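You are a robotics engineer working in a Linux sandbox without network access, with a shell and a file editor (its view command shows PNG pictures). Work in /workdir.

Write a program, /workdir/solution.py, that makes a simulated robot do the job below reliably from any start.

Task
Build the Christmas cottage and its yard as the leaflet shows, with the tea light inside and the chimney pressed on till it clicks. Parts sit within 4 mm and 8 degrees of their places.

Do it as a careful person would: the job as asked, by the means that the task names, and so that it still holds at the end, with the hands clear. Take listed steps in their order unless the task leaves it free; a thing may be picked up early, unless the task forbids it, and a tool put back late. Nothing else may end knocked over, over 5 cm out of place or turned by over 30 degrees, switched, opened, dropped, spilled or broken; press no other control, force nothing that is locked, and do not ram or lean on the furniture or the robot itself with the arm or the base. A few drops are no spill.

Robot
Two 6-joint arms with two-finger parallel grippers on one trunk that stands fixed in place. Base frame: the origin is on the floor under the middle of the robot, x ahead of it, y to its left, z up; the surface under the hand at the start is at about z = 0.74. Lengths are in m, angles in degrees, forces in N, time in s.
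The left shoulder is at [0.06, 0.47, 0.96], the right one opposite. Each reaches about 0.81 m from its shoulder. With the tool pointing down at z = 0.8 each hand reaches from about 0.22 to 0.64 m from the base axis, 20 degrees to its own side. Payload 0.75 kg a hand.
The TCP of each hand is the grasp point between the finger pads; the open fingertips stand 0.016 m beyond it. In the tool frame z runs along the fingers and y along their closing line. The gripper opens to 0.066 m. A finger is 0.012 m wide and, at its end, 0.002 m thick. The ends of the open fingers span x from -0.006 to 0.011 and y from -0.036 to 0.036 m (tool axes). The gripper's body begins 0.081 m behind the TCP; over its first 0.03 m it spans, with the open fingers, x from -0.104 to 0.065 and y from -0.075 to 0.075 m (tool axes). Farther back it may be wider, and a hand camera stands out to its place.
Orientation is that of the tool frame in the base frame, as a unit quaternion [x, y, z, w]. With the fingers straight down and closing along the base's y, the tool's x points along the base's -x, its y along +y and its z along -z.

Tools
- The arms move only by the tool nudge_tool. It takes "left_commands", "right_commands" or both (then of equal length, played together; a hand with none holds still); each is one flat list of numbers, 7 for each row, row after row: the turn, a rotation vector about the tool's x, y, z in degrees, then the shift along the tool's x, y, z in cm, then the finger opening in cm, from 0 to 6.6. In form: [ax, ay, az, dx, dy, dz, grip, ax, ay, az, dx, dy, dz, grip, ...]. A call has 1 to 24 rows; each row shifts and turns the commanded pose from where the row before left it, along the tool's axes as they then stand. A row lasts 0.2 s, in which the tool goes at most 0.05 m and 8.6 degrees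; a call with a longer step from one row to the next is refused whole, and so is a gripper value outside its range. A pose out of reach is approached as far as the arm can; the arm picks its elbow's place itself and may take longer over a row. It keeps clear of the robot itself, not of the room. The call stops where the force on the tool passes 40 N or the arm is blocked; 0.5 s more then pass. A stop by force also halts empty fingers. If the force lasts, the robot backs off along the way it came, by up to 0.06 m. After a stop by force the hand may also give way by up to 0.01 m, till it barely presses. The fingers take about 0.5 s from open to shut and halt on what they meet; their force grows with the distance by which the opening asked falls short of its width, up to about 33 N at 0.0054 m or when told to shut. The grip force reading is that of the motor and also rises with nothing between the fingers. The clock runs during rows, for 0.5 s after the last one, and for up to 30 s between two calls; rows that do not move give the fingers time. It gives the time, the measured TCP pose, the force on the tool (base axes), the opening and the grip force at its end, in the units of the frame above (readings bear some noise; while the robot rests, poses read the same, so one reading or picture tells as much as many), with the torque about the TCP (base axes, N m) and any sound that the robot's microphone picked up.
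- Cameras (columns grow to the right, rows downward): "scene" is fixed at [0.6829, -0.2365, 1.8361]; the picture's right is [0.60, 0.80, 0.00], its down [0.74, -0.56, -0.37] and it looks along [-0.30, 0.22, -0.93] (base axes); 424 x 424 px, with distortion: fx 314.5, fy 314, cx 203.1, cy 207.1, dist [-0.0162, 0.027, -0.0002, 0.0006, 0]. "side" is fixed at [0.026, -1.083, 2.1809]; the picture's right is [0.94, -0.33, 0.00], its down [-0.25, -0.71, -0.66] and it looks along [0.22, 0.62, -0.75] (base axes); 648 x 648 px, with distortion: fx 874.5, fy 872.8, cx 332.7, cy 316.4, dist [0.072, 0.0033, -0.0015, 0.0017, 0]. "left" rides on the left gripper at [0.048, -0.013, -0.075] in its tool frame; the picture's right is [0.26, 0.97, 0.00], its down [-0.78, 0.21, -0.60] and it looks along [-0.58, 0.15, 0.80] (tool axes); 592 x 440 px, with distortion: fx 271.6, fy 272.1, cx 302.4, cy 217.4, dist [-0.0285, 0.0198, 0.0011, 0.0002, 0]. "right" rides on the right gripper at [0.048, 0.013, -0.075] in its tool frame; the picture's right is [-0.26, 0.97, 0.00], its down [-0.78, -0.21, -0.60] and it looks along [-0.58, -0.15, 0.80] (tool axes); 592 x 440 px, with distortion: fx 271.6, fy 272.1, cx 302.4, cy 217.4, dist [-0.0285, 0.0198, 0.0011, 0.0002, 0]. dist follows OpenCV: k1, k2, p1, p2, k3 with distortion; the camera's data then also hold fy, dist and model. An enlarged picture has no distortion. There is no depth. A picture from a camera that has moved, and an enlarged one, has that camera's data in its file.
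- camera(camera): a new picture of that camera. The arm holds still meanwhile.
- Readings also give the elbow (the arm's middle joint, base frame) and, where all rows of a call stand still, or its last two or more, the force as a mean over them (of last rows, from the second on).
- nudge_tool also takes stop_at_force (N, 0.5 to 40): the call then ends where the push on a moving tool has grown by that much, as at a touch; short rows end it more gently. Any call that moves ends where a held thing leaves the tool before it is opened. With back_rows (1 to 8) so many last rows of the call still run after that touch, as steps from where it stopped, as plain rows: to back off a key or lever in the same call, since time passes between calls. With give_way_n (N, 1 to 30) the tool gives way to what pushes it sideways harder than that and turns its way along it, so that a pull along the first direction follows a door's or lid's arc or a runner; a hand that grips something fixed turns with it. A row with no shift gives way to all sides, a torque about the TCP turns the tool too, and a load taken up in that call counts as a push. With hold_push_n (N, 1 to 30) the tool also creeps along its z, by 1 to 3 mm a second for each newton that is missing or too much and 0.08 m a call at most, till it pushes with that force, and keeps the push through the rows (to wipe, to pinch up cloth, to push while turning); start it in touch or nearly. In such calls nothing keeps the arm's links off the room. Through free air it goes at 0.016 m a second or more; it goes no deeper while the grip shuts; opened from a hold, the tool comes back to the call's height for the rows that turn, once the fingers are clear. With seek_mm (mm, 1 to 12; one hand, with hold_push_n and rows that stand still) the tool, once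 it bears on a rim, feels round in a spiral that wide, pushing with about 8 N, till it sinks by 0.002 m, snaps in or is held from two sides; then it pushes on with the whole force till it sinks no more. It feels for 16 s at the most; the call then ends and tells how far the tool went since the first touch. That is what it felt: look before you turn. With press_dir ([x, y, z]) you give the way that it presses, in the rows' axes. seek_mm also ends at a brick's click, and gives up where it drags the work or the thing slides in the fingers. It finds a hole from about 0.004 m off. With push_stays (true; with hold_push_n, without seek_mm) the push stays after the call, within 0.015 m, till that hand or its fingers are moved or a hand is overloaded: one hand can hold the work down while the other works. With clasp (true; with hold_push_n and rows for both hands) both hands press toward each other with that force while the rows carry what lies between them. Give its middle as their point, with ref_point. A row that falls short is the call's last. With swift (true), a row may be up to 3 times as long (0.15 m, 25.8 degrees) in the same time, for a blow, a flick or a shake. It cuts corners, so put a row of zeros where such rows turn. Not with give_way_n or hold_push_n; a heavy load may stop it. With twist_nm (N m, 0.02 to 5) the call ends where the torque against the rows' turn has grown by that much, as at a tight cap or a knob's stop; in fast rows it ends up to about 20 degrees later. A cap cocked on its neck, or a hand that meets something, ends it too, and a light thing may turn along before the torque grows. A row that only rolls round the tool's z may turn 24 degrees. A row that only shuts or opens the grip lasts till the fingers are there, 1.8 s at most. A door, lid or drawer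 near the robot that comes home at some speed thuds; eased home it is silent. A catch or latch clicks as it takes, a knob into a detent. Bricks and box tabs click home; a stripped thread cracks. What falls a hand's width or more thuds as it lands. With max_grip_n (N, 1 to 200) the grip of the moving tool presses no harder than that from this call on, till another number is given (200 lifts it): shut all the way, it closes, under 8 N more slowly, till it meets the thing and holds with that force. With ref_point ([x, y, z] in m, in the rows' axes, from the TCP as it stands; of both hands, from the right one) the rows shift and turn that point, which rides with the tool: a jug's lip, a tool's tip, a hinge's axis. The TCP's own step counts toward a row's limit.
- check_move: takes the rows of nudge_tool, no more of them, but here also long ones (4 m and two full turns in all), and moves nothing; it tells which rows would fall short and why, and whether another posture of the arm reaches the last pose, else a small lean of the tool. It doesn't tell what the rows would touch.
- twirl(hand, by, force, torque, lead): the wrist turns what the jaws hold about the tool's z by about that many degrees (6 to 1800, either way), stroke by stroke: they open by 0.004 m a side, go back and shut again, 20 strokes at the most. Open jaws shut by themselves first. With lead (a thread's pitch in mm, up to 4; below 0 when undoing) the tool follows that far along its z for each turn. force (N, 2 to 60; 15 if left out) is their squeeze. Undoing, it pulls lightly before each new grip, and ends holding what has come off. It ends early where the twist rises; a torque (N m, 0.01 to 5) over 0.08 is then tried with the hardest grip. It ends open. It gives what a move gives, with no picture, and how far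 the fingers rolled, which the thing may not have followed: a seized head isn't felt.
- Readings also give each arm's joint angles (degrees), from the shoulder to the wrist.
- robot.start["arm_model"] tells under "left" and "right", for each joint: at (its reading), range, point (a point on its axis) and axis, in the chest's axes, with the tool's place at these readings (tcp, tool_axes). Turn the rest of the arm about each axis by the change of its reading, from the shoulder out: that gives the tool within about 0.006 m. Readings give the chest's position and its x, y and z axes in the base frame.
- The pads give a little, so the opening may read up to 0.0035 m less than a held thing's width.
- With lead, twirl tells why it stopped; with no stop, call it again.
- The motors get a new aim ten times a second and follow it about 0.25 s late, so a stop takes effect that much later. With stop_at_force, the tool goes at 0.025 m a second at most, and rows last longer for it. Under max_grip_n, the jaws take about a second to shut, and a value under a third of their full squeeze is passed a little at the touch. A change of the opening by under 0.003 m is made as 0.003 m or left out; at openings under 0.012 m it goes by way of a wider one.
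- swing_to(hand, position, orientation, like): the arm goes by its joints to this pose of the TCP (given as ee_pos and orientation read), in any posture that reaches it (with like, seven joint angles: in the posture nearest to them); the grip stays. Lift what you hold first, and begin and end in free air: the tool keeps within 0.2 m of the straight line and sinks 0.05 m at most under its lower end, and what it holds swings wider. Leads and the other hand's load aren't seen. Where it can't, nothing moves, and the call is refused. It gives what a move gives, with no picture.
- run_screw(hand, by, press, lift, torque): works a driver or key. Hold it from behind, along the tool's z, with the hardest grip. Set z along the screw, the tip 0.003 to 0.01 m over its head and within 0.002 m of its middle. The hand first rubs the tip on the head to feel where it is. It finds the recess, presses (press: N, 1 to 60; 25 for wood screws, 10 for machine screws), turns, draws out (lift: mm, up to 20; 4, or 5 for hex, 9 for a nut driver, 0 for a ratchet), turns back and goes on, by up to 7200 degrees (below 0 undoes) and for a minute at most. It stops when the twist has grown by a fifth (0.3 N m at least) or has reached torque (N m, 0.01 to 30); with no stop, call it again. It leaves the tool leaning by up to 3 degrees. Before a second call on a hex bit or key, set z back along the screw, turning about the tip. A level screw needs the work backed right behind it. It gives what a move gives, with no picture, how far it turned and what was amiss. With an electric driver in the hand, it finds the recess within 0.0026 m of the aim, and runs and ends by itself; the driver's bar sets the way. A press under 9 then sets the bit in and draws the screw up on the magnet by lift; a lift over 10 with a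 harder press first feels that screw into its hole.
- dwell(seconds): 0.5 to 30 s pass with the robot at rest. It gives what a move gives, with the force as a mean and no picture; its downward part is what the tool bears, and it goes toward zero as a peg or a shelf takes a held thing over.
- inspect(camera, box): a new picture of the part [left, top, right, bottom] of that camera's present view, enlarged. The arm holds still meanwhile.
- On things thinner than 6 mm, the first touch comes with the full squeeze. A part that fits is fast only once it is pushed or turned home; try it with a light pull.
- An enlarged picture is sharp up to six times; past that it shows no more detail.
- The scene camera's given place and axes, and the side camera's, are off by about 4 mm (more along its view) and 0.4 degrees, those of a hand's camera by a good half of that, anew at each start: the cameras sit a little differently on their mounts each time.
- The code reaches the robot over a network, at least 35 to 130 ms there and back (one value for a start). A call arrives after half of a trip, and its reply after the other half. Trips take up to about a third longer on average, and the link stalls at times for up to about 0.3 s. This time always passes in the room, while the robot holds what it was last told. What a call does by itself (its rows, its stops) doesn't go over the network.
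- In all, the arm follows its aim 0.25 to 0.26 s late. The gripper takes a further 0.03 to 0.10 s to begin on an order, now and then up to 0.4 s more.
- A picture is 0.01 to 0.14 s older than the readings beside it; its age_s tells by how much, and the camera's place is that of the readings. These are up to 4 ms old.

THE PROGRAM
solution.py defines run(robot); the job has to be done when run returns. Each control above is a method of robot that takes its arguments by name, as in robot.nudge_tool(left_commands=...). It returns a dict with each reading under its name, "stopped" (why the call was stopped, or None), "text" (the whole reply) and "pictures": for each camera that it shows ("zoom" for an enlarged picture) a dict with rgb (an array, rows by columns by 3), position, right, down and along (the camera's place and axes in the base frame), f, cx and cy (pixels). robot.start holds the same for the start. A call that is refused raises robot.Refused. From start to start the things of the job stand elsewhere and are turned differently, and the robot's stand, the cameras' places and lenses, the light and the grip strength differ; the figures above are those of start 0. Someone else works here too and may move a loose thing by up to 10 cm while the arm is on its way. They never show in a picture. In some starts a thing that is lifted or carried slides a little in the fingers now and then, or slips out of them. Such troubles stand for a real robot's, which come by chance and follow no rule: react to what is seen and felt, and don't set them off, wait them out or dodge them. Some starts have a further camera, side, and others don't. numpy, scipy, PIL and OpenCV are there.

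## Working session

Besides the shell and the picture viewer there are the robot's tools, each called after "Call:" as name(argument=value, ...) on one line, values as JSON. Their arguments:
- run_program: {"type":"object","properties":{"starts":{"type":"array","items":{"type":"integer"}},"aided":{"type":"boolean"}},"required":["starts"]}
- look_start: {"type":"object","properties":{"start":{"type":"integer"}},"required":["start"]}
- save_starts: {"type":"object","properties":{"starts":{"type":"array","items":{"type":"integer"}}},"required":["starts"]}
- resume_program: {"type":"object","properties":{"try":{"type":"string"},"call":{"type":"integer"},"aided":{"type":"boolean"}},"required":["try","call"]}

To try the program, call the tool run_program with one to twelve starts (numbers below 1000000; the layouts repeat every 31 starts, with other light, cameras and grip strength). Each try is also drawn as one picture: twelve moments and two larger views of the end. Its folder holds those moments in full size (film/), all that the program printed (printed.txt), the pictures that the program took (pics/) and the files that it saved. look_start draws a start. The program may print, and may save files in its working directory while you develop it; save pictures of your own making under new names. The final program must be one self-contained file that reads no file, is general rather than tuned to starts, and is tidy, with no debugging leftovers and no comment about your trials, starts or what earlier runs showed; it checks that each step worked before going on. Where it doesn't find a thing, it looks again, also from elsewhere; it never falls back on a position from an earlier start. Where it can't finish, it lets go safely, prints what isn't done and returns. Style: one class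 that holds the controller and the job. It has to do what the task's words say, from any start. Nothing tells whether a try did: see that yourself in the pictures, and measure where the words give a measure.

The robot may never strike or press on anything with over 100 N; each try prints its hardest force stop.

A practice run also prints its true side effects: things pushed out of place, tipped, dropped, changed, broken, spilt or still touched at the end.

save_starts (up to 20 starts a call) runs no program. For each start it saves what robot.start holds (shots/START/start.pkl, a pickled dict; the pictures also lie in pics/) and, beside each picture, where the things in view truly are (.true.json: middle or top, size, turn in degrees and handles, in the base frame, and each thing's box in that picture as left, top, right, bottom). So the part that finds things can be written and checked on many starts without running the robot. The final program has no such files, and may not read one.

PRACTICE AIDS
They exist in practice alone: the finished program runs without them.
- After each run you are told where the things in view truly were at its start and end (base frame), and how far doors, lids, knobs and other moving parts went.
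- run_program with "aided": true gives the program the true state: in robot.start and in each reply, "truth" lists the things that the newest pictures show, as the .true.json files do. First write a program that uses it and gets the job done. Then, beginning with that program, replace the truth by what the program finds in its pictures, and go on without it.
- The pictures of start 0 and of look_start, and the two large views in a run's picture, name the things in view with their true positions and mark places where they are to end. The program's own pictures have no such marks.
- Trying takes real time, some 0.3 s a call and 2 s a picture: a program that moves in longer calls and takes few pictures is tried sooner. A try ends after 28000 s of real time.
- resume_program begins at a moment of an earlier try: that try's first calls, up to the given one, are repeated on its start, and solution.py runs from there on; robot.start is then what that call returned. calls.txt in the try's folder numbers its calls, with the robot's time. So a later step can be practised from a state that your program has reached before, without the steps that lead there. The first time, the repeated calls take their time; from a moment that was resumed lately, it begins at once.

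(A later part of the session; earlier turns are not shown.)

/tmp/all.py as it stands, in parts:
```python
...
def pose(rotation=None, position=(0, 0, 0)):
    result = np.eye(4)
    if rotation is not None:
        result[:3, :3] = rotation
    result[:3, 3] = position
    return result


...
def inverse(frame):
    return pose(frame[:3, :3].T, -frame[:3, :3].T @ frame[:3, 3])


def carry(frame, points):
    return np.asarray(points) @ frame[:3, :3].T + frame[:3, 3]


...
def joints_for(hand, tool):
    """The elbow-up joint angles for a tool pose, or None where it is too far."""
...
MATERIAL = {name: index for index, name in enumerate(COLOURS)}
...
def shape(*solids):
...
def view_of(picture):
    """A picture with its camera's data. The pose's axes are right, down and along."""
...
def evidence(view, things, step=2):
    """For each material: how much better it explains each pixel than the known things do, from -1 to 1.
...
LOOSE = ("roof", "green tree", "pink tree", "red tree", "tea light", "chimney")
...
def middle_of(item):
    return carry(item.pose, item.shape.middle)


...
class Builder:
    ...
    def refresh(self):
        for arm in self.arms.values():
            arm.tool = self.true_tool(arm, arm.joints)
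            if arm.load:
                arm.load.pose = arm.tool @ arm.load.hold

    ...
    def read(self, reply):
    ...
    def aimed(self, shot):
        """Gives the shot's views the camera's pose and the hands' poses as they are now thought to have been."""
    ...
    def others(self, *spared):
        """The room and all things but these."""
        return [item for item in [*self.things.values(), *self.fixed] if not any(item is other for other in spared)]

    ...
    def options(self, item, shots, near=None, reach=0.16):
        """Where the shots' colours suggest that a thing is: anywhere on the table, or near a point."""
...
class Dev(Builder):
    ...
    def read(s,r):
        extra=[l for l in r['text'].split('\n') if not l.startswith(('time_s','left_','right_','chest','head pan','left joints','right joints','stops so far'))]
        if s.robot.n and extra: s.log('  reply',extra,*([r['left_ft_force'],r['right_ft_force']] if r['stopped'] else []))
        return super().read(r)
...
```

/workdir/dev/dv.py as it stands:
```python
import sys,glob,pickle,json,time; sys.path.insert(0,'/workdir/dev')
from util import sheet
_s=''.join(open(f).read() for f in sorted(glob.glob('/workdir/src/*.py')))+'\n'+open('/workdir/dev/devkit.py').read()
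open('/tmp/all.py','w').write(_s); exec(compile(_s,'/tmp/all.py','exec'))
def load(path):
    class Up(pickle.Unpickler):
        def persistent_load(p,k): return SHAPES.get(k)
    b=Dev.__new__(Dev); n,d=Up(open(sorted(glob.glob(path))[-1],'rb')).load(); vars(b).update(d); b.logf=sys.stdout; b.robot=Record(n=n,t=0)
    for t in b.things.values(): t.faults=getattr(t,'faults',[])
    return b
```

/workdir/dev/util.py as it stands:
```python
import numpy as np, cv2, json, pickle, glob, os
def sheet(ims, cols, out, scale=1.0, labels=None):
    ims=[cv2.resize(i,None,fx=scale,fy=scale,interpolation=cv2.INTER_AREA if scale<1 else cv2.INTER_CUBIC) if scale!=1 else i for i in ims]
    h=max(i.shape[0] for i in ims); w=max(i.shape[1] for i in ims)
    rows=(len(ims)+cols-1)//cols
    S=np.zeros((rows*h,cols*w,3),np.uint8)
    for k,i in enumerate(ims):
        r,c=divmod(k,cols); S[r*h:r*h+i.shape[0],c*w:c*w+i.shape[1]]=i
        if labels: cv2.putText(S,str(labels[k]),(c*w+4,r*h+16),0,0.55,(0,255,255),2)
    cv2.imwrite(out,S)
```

View /workdir/v/a.png

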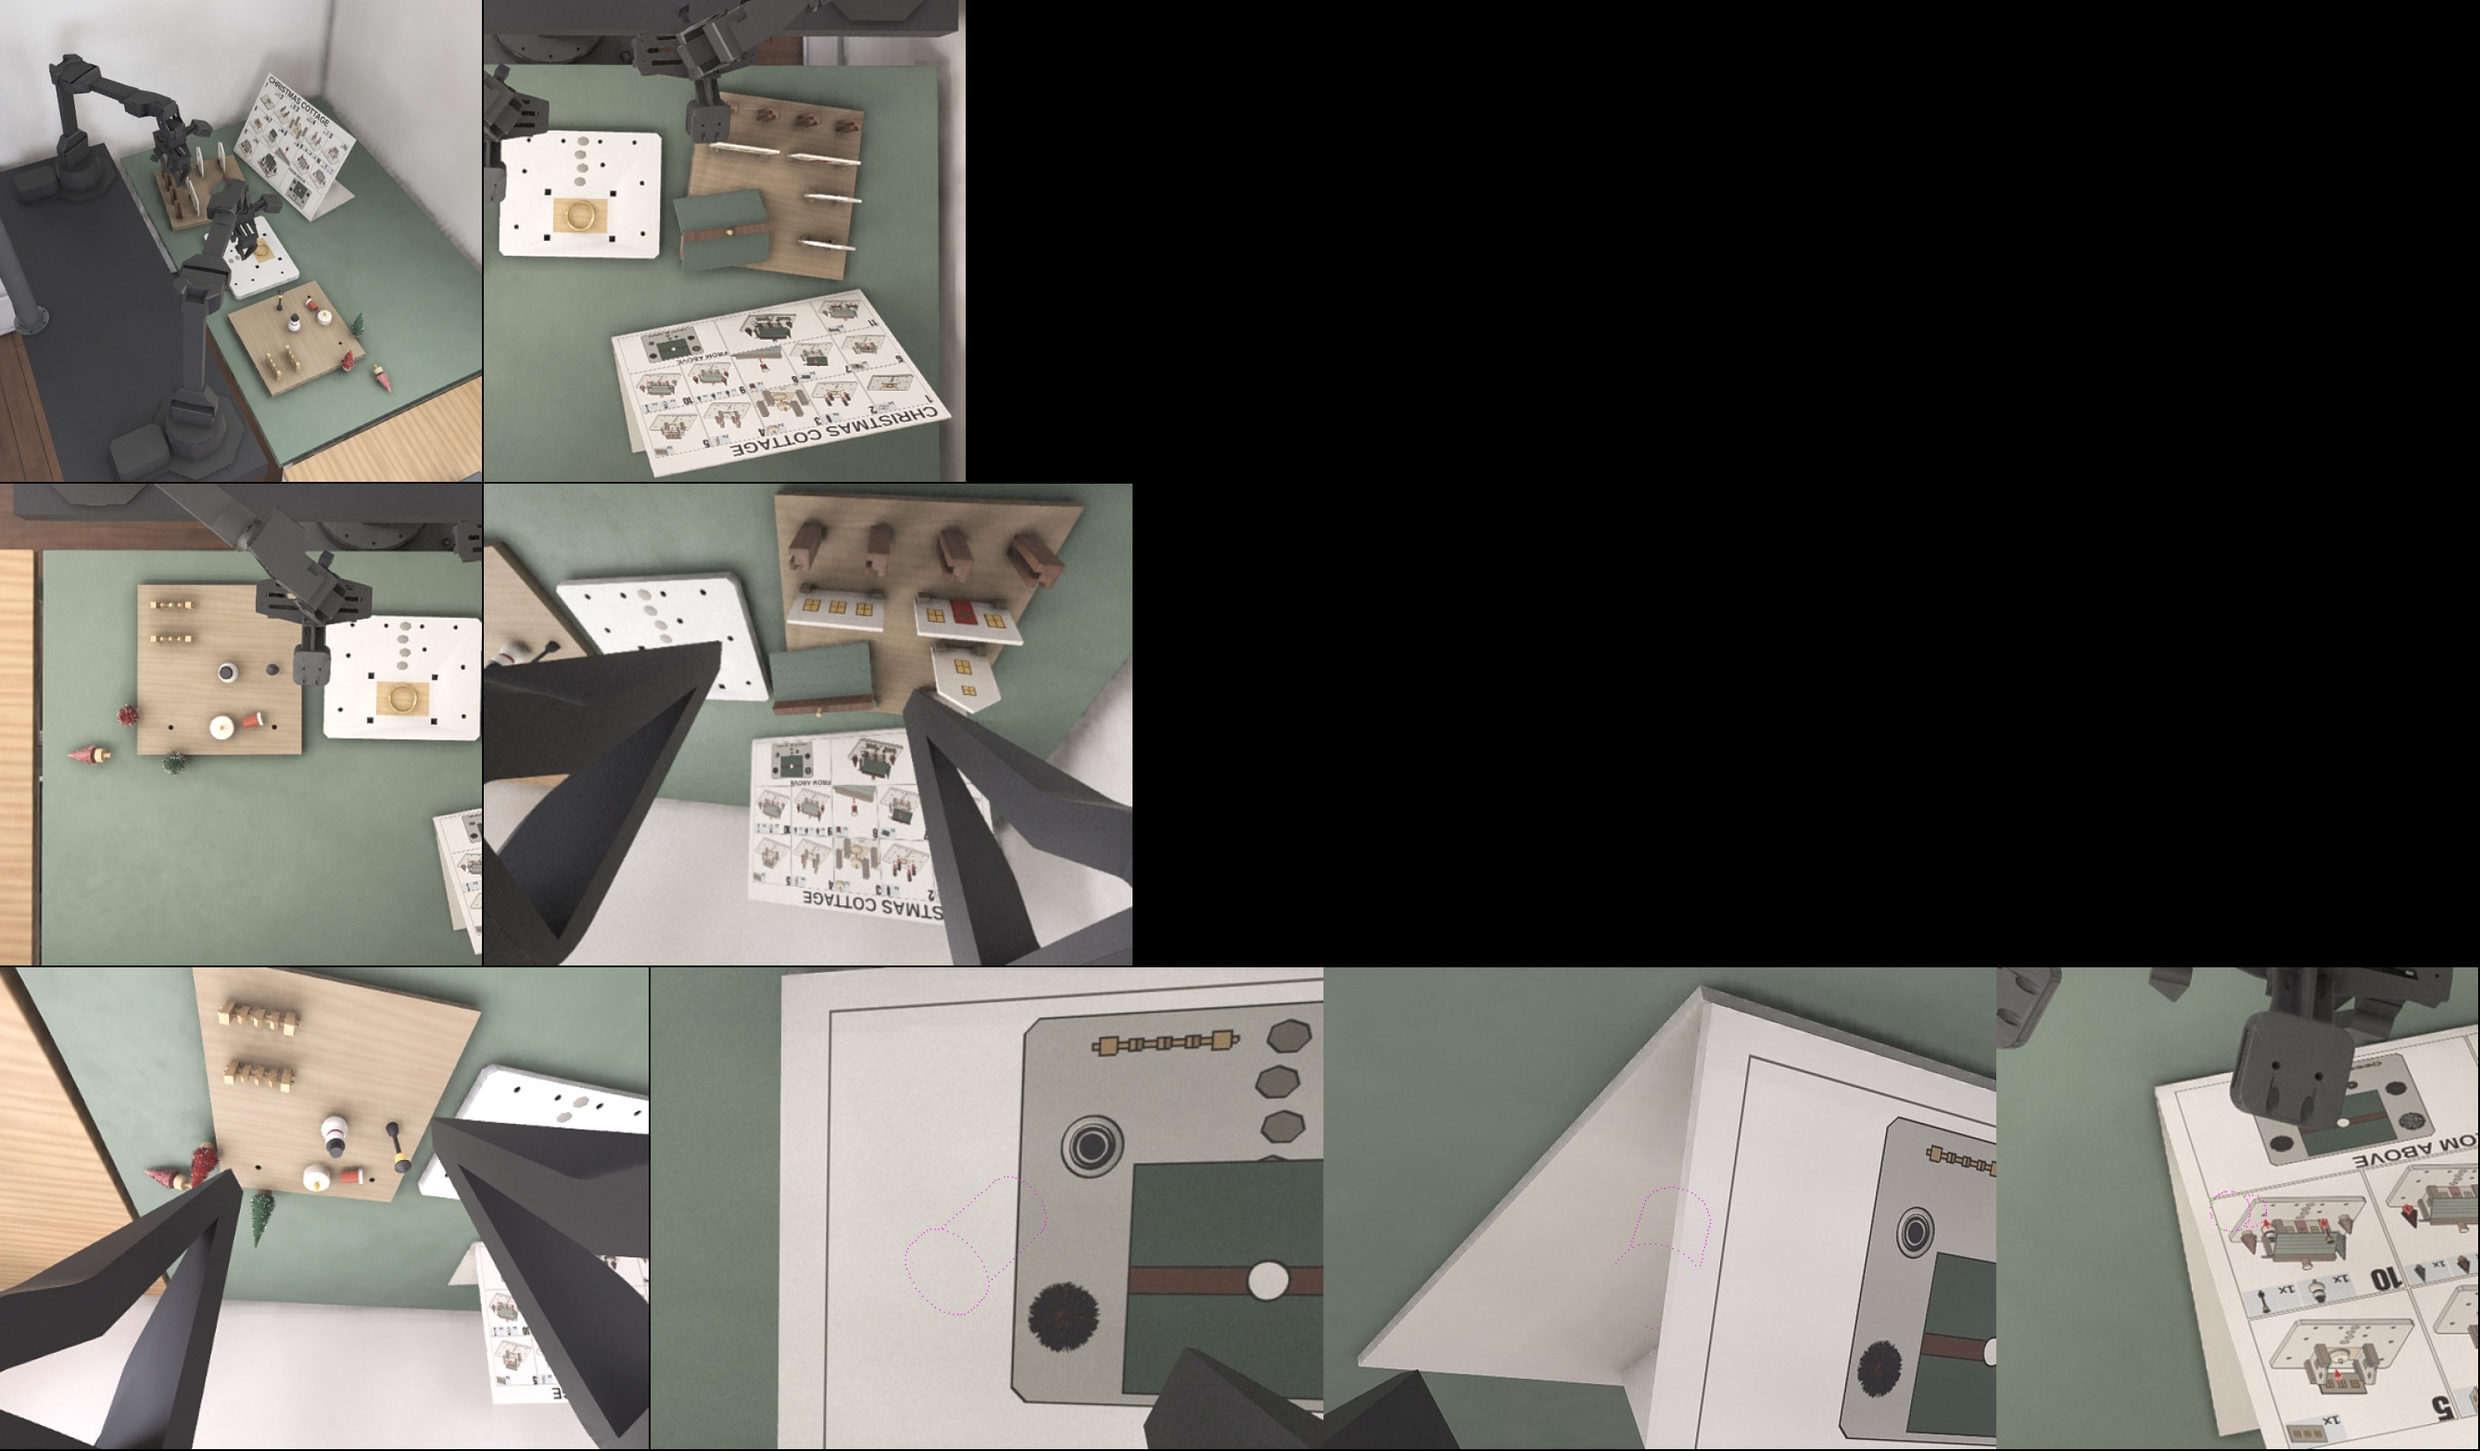

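```bash
cd /workdir && sed -n '/^def evidence/,$p' src/c_vision.py | cut -c1-200; grep -n "^def " src/c_vision.py src/a_geom.py | cut -c1-140
```

```text
def evidence(view, things, step=2):
    """For each material: how much better it explains each pixel than the known things do, from -1 to 1.

    Pine has about the boards' colour; on them it shows by being lighter and warmer than what is round it.
    """
    pixels = np.stack(np.meshgrid(*[np.arange(0.0, size, step) for size in view.size]), -1)
    lens = np.array([[view.focal[0], 0, view.centre[0]], [0, view.focal[1], view.centre[1]], [0, 0, 1]])
    plane = cv2.undistortPoints(pixels.reshape(-1, 1, 2), lens, view.dist)[:, 0]
    depth, material = (values.reshape(pixels.shape[:2]) for values in
                       cast(things + view.hands, view.pose[:3, 3], unit(np.c_[plane, np.ones(len(plane))]) @ view.pose[:3, :3].T))
    colour, palette = np.log(cv2.GaussianBlur(view.rgb, (0, 0), 0.8)[::step, ::step] + 20), np.log(PALETTE + 20, dtype=np.float32)
    green = np.where(material > 0, colour @ [-1, 2, -1], -1)
    table = np.median(colour[green > np.percentile(green[material > 0], 82)], axis=0)
    colour, palette = (colour - table + palette[MATERIAL["table"]]) @ HUE_AXES.T, palette @ HUE_AXES.T
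    light, warmth, verdure = (colour[..., axis, None] - palette[:, axis] for axis in range(3))
    tinge = (warmth ** 2 + verdure ** 2) / (0.025 + 0.15 * norm(palette[:, 1:])) ** 2
    own_light, own_tinge = (np.take_along_axis(values, np.maximum(material, 0)[..., None], -1)[..., 0] for values in (light, tinge))
    plain = (material > 0) * np.exp(-own_tinge / 2 - (own_light / 0.4) ** 2)
    shade = ndimage.gaussian_filter(plain * own_light, 15) / (ndimage.gaussian_filter(plain, 15) + 0.02)
    cost = np.log1p(((light - shade[..., None]) / 0.22) ** 2 + tinge)
    known = np.full(depth.shape, 2.2)
    for index in np.unique(material[material > 0]):
        known = np.where(ndimage.maximum_filter(material == index, 5), np.minimum(known, cost[..., index]), known)
    gain = np.clip(known[..., None] - cost, -1, 1)
    gain[cost[..., MATERIAL["hand"]] < known] *= 0.2
    wooden = ndimage.minimum_filter(material == MATERIAL["board"], 5) & (own_tinge < 9)
    if wooden.any():
        glow, blur = colour @ [10, 20, 0], 5 * MM * view.focal[0] / np.median(depth[wooden]) / step
        glow -= ndimage.gaussian_filter(wooden * glow, blur) / (ndimage.gaussian_filter(wooden * 1.0, blur) + 1e-6)
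        gain[wooden, MATERIAL["pine"]] = np.clip(glow[wooden] - 0.1, -1, 1)
    return Record(view=view, step=step, gain=gain.astype(np.float16), cost=cost[..., :MATERIAL["table"] + 1].copy(),
                  depth=np.where(ndimage.maximum_filter(material == 0, 7) | (material < 0), 0, depth))


def cells(proof, points):
    """Where points lie in the evidence, and whether they are in plain view there."""
    pixels = project(proof.view, points)
    column, row = np.moveaxis((np.clip(pixels, 0, proof.view.size - 2) / proof.step + 0.5).astype(int), -1, 0)
    return row, column, in_view(proof.view, pixels) & (norm(points - proof.view.pose[:3, 3]) < proof.depth[row, column] + 0.01)


def surface_of(members, most=400):
    """Samples of some things' surface about its middle, in the first one's frame, and from which bearings they show."""
    members = [moved(member, inverse(members[0].pose) @ member.pose) for member in members]
    rows = np.vstack([np.c_[carry(member.pose, rows[:, :3]), rows[:, 3:6] @ member.pose[:3, :3].T, rows[:, 6]]
                      for member in members for rows in [member.shape.patches]])
    marks = np.cumsum(norm(rows[:, 3:6]) ** 0.5)
    chosen, counts = np.unique(np.searchsorted(marks, np.linspace(0, marks[-1], most)), return_counts=True)
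    points, areas = rows[chosen, :3], rows[chosen, 3:6] * (counts / norm(rows[chosen, 3:6]) ** 0.5 * marks[-1] / most)[:, None]
    bare = [(cast(members, eye, unit(points - eye))[0] > norm(points - eye) - 2 * MM) | (areas @ eye < 0) for eye in 2 * BEARINGS]
    middle = np.average(points, 0, norm(areas))
    return Record(middle=middle, points=points - middle, areas=areas, material=rows[chosen, 6].astype(int), bare=np.array(bare))


def fitness(proofs, surface, turns, places, every=1, least=-1):
    """For each pose of a surface: the area that speaks for it less that which speaks against, and all that shows."""
    points = surface.points[::every] @ turns.transpose(0, 2, 1) + places[:, None]
    scores, areas = 0, 0
    for proof in proofs:
        toward = np.einsum("nij,ni->nj", turns, unit(proof.view.pose[:3, 3] - places))
        row, column, plain = cells(proof, points)
        area = np.maximum(toward @ surface.areas[::every].T, 0) * (plain & surface.bare[(toward @ BEARINGS.T).argmax(1), ::every])
        scores = scores + (area * np.maximum(proof.gain[row, column, surface.material[::every]], least)).sum(1)
        areas = areas + area.sum(1)
    return scores, areas


def ground(supports, points):
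    """The height of the table or the board under each point."""
    height = np.zeros(points.shape[:-1])
    for item in supports:
        top, local = item.shape.solids[0], carry(inverse(item.pose), points)[..., :2]
        over = np.all((local > top.low[:2]) & (local < top.high[:2]), -1)
        height = np.maximum(height, over * (item.pose[2, 3] + top.high[2]))
    return height


def likely_poses(proofs, members, supports, region, stances, least):
    """The most likely poses of a thing that rests somewhere in a region, best first, each with its score."""
    random, model, surface = np.random.default_rng(0), members[0].shape, surface_of(members)
    skin = model.skin[np.r_[np.unique((model.skin @ BEARINGS.T).argmax(0)), 0:len(model.skin):len(model.skin) // 30]]
    skin, pace = skin - surface.middle, max(model.radius / 6, 6 * MM)

    def rated(turns, spots, sinks, every=1):
        spots = np.c_[spots, np.zeros(len(spots))]
        points = skin @ turns.transpose(0, 2, 1) + spots[:, None]
        floor = ground(supports, spots)
        spots[:, 2] = (ground(supports, points) - points[..., 2]).max(1) - sinks
        scores, areas = fitness(proofs, surface, turns, spots, every, least)
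        perched = np.where(turns[:, 2, 2] > 0.9999, 0.012, spots[:, 2] - floor)
        return spots, scores - 5 * perched * np.abs(scores), scores / (areas + 1e-9)

    grid = np.stack(np.meshgrid(*[np.arange(low, high, pace) for low, high in region], [0], indexing="ij"), -1).squeeze(2)
    grid[..., 2] = ground(supports, grid) + min(-skin[:, 2].min(), 0.025)
    rough, _ = fitness(proofs, surface, np.tile(np.eye(3), (grid.size // 3, 1, 1)), grid.reshape(-1, 3), 8, 0)
    rough = ndimage.gaussian_filter(rough.reshape(grid.shape[:2]), 1).ravel()
    found, grid, faint = [], grid.reshape(-1, 3)[:, :2], 0.3 * rough.max()
    for _ in range(10):
        if rough.max() <= faint:
            break
        peak = grid[rough.argmax()]
        rough[norm(grid - peak) < 2.6 * pace] = 0
        turns, sinks = (np.repeat(values, 8, 0) for values in stances)
        spots = peak + random.normal(size=(len(turns), 2)) * pace
        scores = rated(turns, spots, sinks, 4)[1].reshape(-1, 8)
        ranking = np.argsort(-scores.max(1))
        best = np.union1d(ranking[:8], ranking[stances[0][ranking, 2, 2] > 0.9999][:2])
        best, rows = 8 * best + scores[best].argmax(1), 24 * np.arange(len(best))
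        for scale in np.geomspace(1.2, 0.12, 9):
            turns, spots, sinks = (np.repeat(values[best], 24, 0) for values in (turns, spots, sinks))
            noise = random.normal(size=(len(turns), 5)) * scale * (np.arange(len(turns)) % 24 > 0)[:, None]
            noise[:, 2:4] *= turns[:, 2:, 2] < 0.9999
            turns, spots = Rotation.from_rotvec(noise[:, 2:] * 12 * DEG).as_matrix() @ turns, spots + noise[:, :2] * pace
            places, scores, shares = rated(turns, spots, sinks, 2 if scale > 0.4 else 1)
            best = rows + scores.reshape(-1, 24).argmax(1)
        found += [Record(pose=pose(turns[row], places[row] - turns[row] @ surface.middle), score=scores[row], share=shares[row])
                  for row in best]
    return sorted(found, key=lambda option: -option.score)
src/c_vision.py:3:def view_of(picture):
src/c_vision.py:12:def project(view, points):
src/c_vision.py:25:def in_view(view, pixels, border=2):
src/c_vision.py:29:def colours_at(image, pixels):
src/c_vision.py:36:def cast(things, eye, rays):
src/c_vision.py:58:def outline(view, things, targets, spacing=4.0):
src/c_vision.py:93:def edge_slopes(edges, targets, directions):
src/c_vision.py:101:def hue_of(colours):
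src/c_vision.py:105:def agreement(steps, contrast, strictness):
src/c_vision.py:111:def find_edges(view, edges, reach):
src/c_vision.py:141:def align(views, others, targets, spread, start, reaches):
src/c_vision.py:167:def search(view, others, targets, spread, trials=3000):
src/c_vision.py:196:def lattice(*steps):
src/c_vision.py:202:def spread_of(shift, angle):
src/c_vision.py:214:def evidence(view, things, step=2):
src/c_vision.py:248:def cells(proof, points):
src/c_vision.py:255:def surface_of(members, most=400):
src/c_vision.py:268:def fitness(proofs, surface, turns, places, every=1, least=-1):
src/c_vision.py:281:def ground(supports, points):
src/c_vision.py:291:def likely_poses(proofs, members, supports, region, stances, least):
src/a_geom.py:19:def turn(vector):
src/a_geom.py:24:def turn_of(matrix):
src/a_geom.py:29:def pose(rotation=None, position=(0, 0, 0)):
src/a_geom.py:37:def flat(x, y, z=0.0, yaw=0.0):
src/a_geom.py:42:def inverse(frame):
src/a_geom.py:46:def carry(frame, points):
src/a_geom.py:50:def shifted(frame, by):
src/a_geom.py:54:def twisted(frame, twist):
src/a_geom.py:59:def twist_between(first, second):
src/a_geom.py:63:def norm(vector):
src/a_geom.py:67:def unit(vector):
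src/a_geom.py:71:def tip_over(first, second):
src/a_geom.py:77:def lever(offset):
src/a_geom.py:84:def both(rotation):
src/a_geom.py:89:def between(first, second, share):
src/a_geom.py:93:def yaw_of(frame):
src/a_geom.py:107:def shoulder(hand):
src/a_geom.py:111:def chain(hand, joints):
src/a_geom.py:124:def tool_at(hand, joints):
src/a_geom.py:128:def joints_for(hand, tool):
```

```bash
cd /workdir && cat dev/t42.py; ls dev | tr '\n' ' '; cat > dev/t45.py <<'E'
exec(open('/workdir/dev/dv.py').read())
for s in sys.argv[2:]:
    b=load('/workdir/runs/%s_start%s/cp_survey_*.pkl'%(sys.argv[1],s))
    c=b.fixed[-1].shape.solids[0].corners*1e3
    print(s,len(b.fixed),c[c[:,2]<800][:,:2].round().astype(int).tolist())
E
python dev/t45.py 030 16 17 18 19; ls runs | tr '\n' ' '; df -h /workdir | tail -1
```

```text
# replays pinpoint on the saved shots of a failed pin
from dv import *
ims=[]
for f in sys.argv[1:]:
    b=load(f); name,before,shots=b.pin; it=b.things[name]; it.pose=before; S=list(shots); b.notes=[]
    b.watch_from=lambda views:(S[0].arm if len(S)>1 else None); b.viewpoints=lambda *a,**k:[]
    b.shoot=lambda *a:S.pop(0); b.observe_all=lambda *a:None; b.enlarge=lambda s,p:s; b.overview=lambda *a:S.pop(0)
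    t=time.time(); Builder.pinpoint(b,it)
    print(f[9:],name,it.sure,middle_of(it)*1e3,'tilt %.0f'%np.degrees(np.arccos(it.pose[2,2].clip(-1,1))),*b.notes,'%.0fs'%(time.time()-t))
    ims.append(np.hstack([cv2.resize(draw(h.views[-1],b.others(),[it],spacing=1.5),(400,300)) for h in (shots*2)[:3]]))
    if it.sure:
        n,p,s=next(x for x in STEPS if x[0]==name); b.plan_for(it,b.things[p].pose@s)
cv2.imwrite('v/a.png',np.vstack(ims))
an1.py an2.py build.py cal0.pkl cal1.py cal2.py cal3.py cam.py col.py cu.py devkit.py dv.py ed.py ev.py exp1.py exp10.py exp11.py exp12.py exp13.py exp14.py exp15.py exp16.py exp17.py exp18.py exp19.py exp2.py exp3.py exp4.py exp5.py exp6.py exp7.py exp8.py exp9.py fitfinger.py fitshape.py fs2.py kin.py lag.py lay.py leaf.py lg lr m1.py m2.py m3.py m4.py m5.py m6.py m7.py ov.py pins.py pl.py pl2.py pl3.py pl4.py plot.py resume.txt s0.pkl scene0.py see show shp.py sm sv.py sv2.py sv3.py t1.py t2.py t20.py t21.py t22.py t23.py t24.py t25.py t26.py t27.py t28.py t29.py t3.py t30.py t31.py t32.py t33.py t34.py t35.py t36.py t37.py t38.py t39.py t4.py t40.py t41.py t42.py t43.py t44.py t5.py t6.py t7.py t8.py t9.py taps.py taps2.py util.py 16 6 [[602, 490], [602, 415], [657, 165], [667, 120], [1015, 120], [1025, 135], [1025, 570], [707, 570], [617, 505]]
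17 6 [[1155, 70], [847, 555], [1155, 555], [817, 550], [777, 535], [772, 510], [747, 325], [742, 280], [732, 170], [732, 85], [797, 75], [837, 70]]
18 6 [[1105, 50], [797, 545], [1105, 545], [747, 525], [687, 495], [682, 490], [682, 400], [727, 70], [732, 50]]
19 6 [[747, 40], [827, 35], [1170, 35], [1170, 530], [842, 530], [832, 525], [797, 505], [782, 495], [777, 490], [767, 475], [752, 265], [747, 180]]
002_start0 003_start0 004_start0 005_start0 006_start0 007_start0 008_start0 009_start0 010_start0 011_start0 012_start2 013_start0 014_start0 014_start1 014_start10 014_start12 014_start14 014_start3 014_start4 014_start5 014_start8 014_start9 015_start14 015_start4 016_start0 017_start0 018_start0 019_start0 020_start0 021_start0 022_start0 023_start1 023_start4 023_start5 023_start8 023_start9 024_start6 024_start9 025_start0 025_start10 025_start12 025_start14 025_start2 025_start3 025_start6 025_start7 026_start7 026_start9 027_start0 027_start10 027_start11 027_start13 027_start14 027_start15 027_start3 027_start7 028_start14 028_start15 028_start32 028_start33 028_start35 028_start36 028_start37 028_start39 028_start40 028_start41 028_start43 028_start7 029_start31 029_start34 029_start41 029_start42 029_start43 029_start44 029_start46 029_start7 030_start16 030_start17 030_start18 030_start19 030_start20 030_start21 030_start22 030_start23 /dev/vda        252G  7.0G   75G   9% /
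```

```bash
cd /workdir && grep -ln "pics/" dev/*.py | tr '\n' ' '; cat dev/t40.py | head -40; ls runs/030_start16/pics | grep png | head -40 | tr '\n' ' '; cat runs/030_start16/pics/011_left.json; ls shots | tr '\n' ' '; python - <<'E'
import json,glob
f=glob.glob('/workdir/shots/16/pics/*scene*true.json')
print(f)
for t in (lambda d:d['things'] if isinstance(d,dict) else d)(json.load(open(f[0]))): print(str(t)[:200])
E
```

```text
dev/cal1.py dev/lay.py dev/leaf.py dev/m2.py dev/t24.py dev/t36.py dev/t38.py from dv import *
class Up(pickle.Unpickler):
    def persistent_load(p,k): return SHAPES.get(k)
R={}; A=list(ALIKE)
for f in [g for s in (32,33,35,36,39,40) for g in sorted(glob.glob('runs/028_start%d/see/*.pkl'%s))]:
    r=Up(open(f,'rb')).load(); v=r.view; base=r.things['board']; rgb=v.rgb
    for it in r.things.values():
        if not('fence' in it.kind or 'tree' in it.kind) or norm((it.pose-base.pose)[:3,3])>0.16 or not in_view(v,project(v,middle_of(it)),100): continue
        v.rgb=cv2.imdecode(rgb,1).astype(np.float32)
        others=[t for t in r.things.values() if t is not it]+r.fixed; out=[]
        for W in (A[:1],A):
            ALIKE[:]=W
            a=align([v],others,[it],spread_of(1,1),np.zeros(6),(7,4,2.5)); out+=[a.seen[0],(a.found[0]+4)/(a.seen[0]+4),norm(a.change[:3])*1e3,norm(a.change[3:])/DEG]
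        R.setdefault(it.kind[-4:],[]).append(out)
for k,x in R.items(): print(k,len(x)); print(np.percentile(x,[0,10,50,90,100],axis=0))
000_left.png 000_right.png 000_scene.png 000_side.png 001_left.png 002_right.png 003_scene.png 004_zoom.png 005_zoom.png 008_scene.png 009_zoom.png 010_zoom.png 011_left.png 012_right.png 016_scene.png 017_zoom.png 018_zoom.png 019_left.png 020_right.png 024_scene.png 025_zoom.png 026_zoom.png 027_left.png 028_right.png 031_right.png 032_zoom.png 035_right.png 036_zoom.png 037_scene.png 038_zoom.png 041_right.png 042_zoom.png 045_right.png 046_zoom.png 047_scene.png 048_zoom.png 052_right.png 053_zoom.png 056_right.png 057_zoom.png {"position": [0.2153, 0.3275, 1.0899], "right": [0.2123, 0.9762, -0.0448], "down": [0.6613, -0.1098, 0.742], "along": [0.7194, -0.1871, -0.6689], "f": 271.6, "cx": 302.4, "cy": 217.4, "fy": 272.1, "dist": [-0.0285, 0.0198, 0.0011, 0.0002, 0], "model": "radial", "age_s": 0.042}0 1 10 11 12 13 14 15 2 3 4 5 6 7 8 9 []Traceback (most recent call last):
  File "<stdin>", line 4, in <module>
IndexError: list index out of range
```

```bash
cd /workdir && cat dev/t24.py | head -40; cat dev/t38.py | head -30; python - <<'E'
import json,glob
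f=glob.glob('/workdir/shots/15/pics/*scene*true.json')
print(f)
for t in (lambda d:d['things'] if isinstance(d,dict) else d)(json.load(open(f[0]))): print(str(t)[:170])
E
head -30 runs/030_start16/calls.txt | cut -c1-150
```

```text
from dv import *
ims=[]
for s in range(16):
    for c in ('side','scene'):
        f=f'/workdir/shots/{s}/pics/000_{c}.png'
        if os.path.exists(f): im=cv2.imread(f); ims.append(cv2.resize(im,(330,330*im.shape[0]//im.shape[1]),interpolation=cv2.INTER_AREA)); break
sheet(ims,4,'/workdir/v/a.png',labels=range(16))
from dv import *
b=load('../runs/028_start7/cp_faildoor*'); d='../runs/028_start7/pics/'; rack=b.things['rack']; arm=b.arms['left']; ims=[]
def V(n): j=json.load(open(n[:-4]+'.json')); j['rgb']=cv2.imread(n)[...,::-1]; return view_of(j)
blocks=[solid('pine',[(x+sx*dx+u,y+s*v,z) for u in (-5,5) for v,z in ((2.4,0),(8.4,0),(2.4,12),(8.4,16),(5,16))]) for x,y,dx in ((-65,-50,40),(65,-50,40),(-85,10,24),(-85,85,24)) for sx in (-1,1) for s in (-1,1)]
for f in [f for f in sorted(glob.glob(d+'4*_zoom.png')) if int(f[-12:-9])<488][-2:]:
    v=V(f); v.pose=b.true_tool(arm,joints_for('left',v.pose@inverse(arm.lens)))@twisted(arm.lens,arm.error[MOUNT])
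    a=align([v],[b.things['door wall'],b.things['roof']]+b.fixed,[rack],spread_of(2,.4),np.zeros(6),(9,5,3)); P=twisted(rack.pose,a.change)
    im=cv2.resize(v.rgb[...,::-1].astype(np.uint8),None,fx=1.5,fy=1.5,interpolation=cv2.INTER_CUBIC)
    for B in blocks:
        for p in project(v,carry(P,B.corners)): cv2.circle(im,tuple(int(round(c)) for c in (p+.5)*1.5-.5),1,(0,255,0),-1)
    ims.append(im)
sheet([ims[0][:480,400:],ims[1][:620,350:800]],2,'../v/a.png')
['/workdir/shots/15/pics/000_scene.true.json']
{'name': 'snowy yard base', 'centre': [0.49, 0.115, 0.752], 'size': [0.26, 0.204, 0.025], 'yaw': -90.0, 'tilt': 0, 'foot_top_z': [0.74, 0.765], 'box': [142, 151, 245, 252
{'name': 'grooved corner post', 'centre': [0.371, 0.558, 0.785], 'size': [0.018, 0.018, 0.085], 'yaw': -103.0, 'tilt': 0, 'foot_top_z': [0.743, 0.828], 'box': [322, 269, 
{'name': 'grooved corner post', 'centre': [0.356, 0.494, 0.785], 'size': [0.018, 0.018, 0.085], 'yaw': -103.0, 'tilt': 0, 'foot_top_z': [0.743, 0.828], 'box': [310, 250, 
{'name': 'grooved corner post', 'centre': [0.341, 0.43, 0.785], 'size': [0.018, 0.018, 0.085], 'yaw': -103.0, 'tilt': 0, 'foot_top_z': [0.743, 0.828], 'box': [298, 231, 3
{'name': 'grooved corner post', 'centre': [0.326, 0.365, 0.785], 'size': [0.018, 0.018, 0.085], 'yaw': -103.0, 'tilt': 0, 'foot_top_z': [0.743, 0.828], 'box': [285, 212, 
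{'name': 'door wall', 'centre': [0.422, 0.511, 0.793], 'size': [0.096, 0.007, 0.07], 'yaw': -103.0, 'tilt': 0, 'foot_top_z': [0.758, 0.828], 'box': [294, 260, 320, 291]}
{'name': 'window wall', 'centre': [0.392, 0.384, 0.793], 'size': [0.096, 0.004, 0.07], 'yaw': -103.0, 'tilt': 0, 'foot_top_z': [0.758, 0.828], 'box': [270, 223, 294, 252]
{'name': 'gable wall', 'centre': [0.485, 0.517, 0.812], 'size': [0.064, 0.004, 0.108], 'yaw': -103.0, 'tilt': 0, 'foot_top_z': [0.758, 0.866], 'box': [284, 281, 305, 304]
{'name': 'gable wall', 'centre': [0.558, 0.5, 0.812], 'size': [0.064, 0.004, 0.108], 'yaw': -103.0, 'tilt': 0, 'foot_top_z': [0.758, 0.866], 'box': [264, 296, 282, 319]}
{'name': 'battery tea light', 'centre': [0.361, -0.112, 0.776], 'size': [0.038, 0.038, 0.036], 'yaw': 124.0, 'tilt': 0, 'foot_top_z': [0.758, 0.794], 'box': [163, 114, 17
{'name': 'cottage roof', 'centre': [0.551, 0.38, 0.785], 'size': [0.14, 0.121, 0.072], 'yaw': 77.0, 'tilt': 9, 'foot_top_z': [0.74, 0.83], 'box': [215, 243, 273, 304]}
{'name': 'picket fence', 'centre': [0.358, -0.244, 0.77], 'size': [0.072, 0.009, 0.048], 'yaw': -93.0, 'tilt': 0, 'foot_top_z': [0.746, 0.794], 'box': [131, 81, 144, 94]}
{'name': 'picket fence', 'centre': [0.413, -0.247, 0.77], 'size': [0.072, 0.009, 0.048], 'yaw': -93.0, 'tilt': 0, 'foot_top_z': [0.746, 0.794], 'box': [119, 93, 131, 109]
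{'name': 'green brush tree', 'centre': [0.623, -0.151, 0.798], 'size': [0.042, 0.042, 0.117], 'yaw': 31.0, 'tilt': 0, 'foot_top_z': [0.74, 0.857], 'box': [93, 165, 108, 1
{'name': 'pink brush tree', 'centre': [0.562, -0.174, 0.786], 'size': [0.034, 0.034, 0.08], 'yaw': -93.0, 'tilt': 0, 'foot_top_z': [0.746, 0.826], 'box': [104, 146, 114, 
{'name': 'red brush tree', 'centre': [0.559, -0.326, 0.788], 'size': [0.038, 0.038, 0.097], 'yaw': 152.0, 'tilt': 0, 'foot_top_z': [0.74, 0.837], 'box': [69, 111, 83, 125
1 0.1 s camera
2 0.3 s camera
3 0.5 s camera
4 0.6 s inspect
5 0.7 s inspect
6 2.5 s swing_to
7 4.3 s swing_to
8 4.4 s camera
9 4.5 s inspect
10 4.7 s inspect
11 4.8 s camera
12 4.9 s camera
13 22.3 s nudge_tool
14 26.2 s nudge_tool
15 26.3 s camera
16 26.4 s inspect
17 26.6 s inspect
18 26.7 s camera
19 26.8 s camera
20 34.9 s nudge_tool
21 37.4 s nudge_tool
22 37.5 s camera
23 37.6 s inspect
24 37.7 s inspect
25 37.8 s camera
26 38.0 s camera
27 69.2 s nudge_tool
28 69.3 s camera
29 69.5 s inspect
30 75.1 s nudge_tool
```

```bash
cd /workdir && for d in runs/02[5-9]* runs/030*; do [ -f $d/pics/020_right.png ] && echo -n "${d#runs/} "; done; echo; cat > dev/rp.py <<'E'
# rebuilds the survey's shots from a run's pictures
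from dv import *
def pic(f):
    j=json.load(open(f[:-4]+'.json')); j['rgb']=cv2.imread(f)[...,::-1].copy(); return j
def survey_shots(d):
    b=load(d+'/cp_survey_*'); b.keep=False; b.logf=open('/dev/null','w'); F=[f for f in sorted(glob.glob(d+'/pics/0[0-2]?_*.png')) if 3<=int(f.split('/')[-1][:3])<=b.robot.n]
    def hands(fs):
        for f in fs:
            h=f.split('_')[-1][:-4]; b.arms[h].joints=joints_for(h,view_of(pic(f)).pose@inverse(b.arms[h].lens))
        b.moment+=1; b.refresh()
    def shot(fs):
        cam=fs[0].split('_')[-1][:-4]; V=[view_of(pic(f)) for f in fs]
        return b.aimed(Record(camera=cam,arm=b.arms.get(cam),views=V,given=V[0].pose,moment=b.moment))
    hands([d+'/pics/000_left.png',d+'/pics/000_right.png']); first=shot(F[:3]); S=[]
    for i in range(3,len(F),5):
        hands(F[i+3:i+5]); S.append([shot(F[i:i+3]),shot(F[i+3:i+4]),shot(F[i+4:i+5])])
    b.moment+=1
    return b,S[-2]+[first]+S[-1]
E
cat > dev/t46.py <<'E'
from rp import *
b,shots=survey_shots('/workdir/runs/030_start16')
for n in LOOSE: print(n,middle_of(b.things[n])*1e3)
it=b.things['chimney']
for o in b.options(it,shots)[:14]: print(carry(o.pose,it.shape.middle)*1e3,'%.2f %.2f'%(o.score*1e3,o.share),o.pose[2,2].round(2))
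ims=[]
for h in shots:
    for v in h.views[1:] or h.views:
        p=evidence(v,b.others(it)); g=p.gain.astype(float)
        im=np.dstack([g[...,MATERIAL['snow']],(p.depth>0)*0.3-0.5,g[...,MATERIAL['brick']]]); ims.append(cv2.resize(((im+0.5)*170).clip(0,255).astype(np.uint8),(330,300)))
sheet(ims,5,'/workdir/v/a.png')
E
cd dev; export OMP_NUM_THREADS=1 OPENBLAS_NUM_THREADS=1; python t46.py
```

```text
030_start16 030_start17 030_start18 030_start19 030_start20 030_start21 030_start22 030_start23 Traceback (most recent call last):
  File "/workdir/dev/t46.py", line 2, in <module>
    b,shots=survey_shots('/workdir/runs/030_start16')
            ~~~~~~~~~~~~^^^^^^^^^^^^^^^^^^^^^^^^^^^^^
  File "/workdir/dev/rp.py", line 16, in survey_shots
    hands(F[i+3:i+5]); S.append([shot(F[i:i+3]),shot(F[i+3:i+4]),shot(F[i+4:i+5])])
                                                ~~~~^^^^^^^^^^^^
  File "/workdir/dev/rp.py", line 12, in shot
    cam=fs[0].split('_')[-1][:-4]; V=[view_of(pic(f)) for f in fs]
        ~~^^^
IndexError: list index out of range
```

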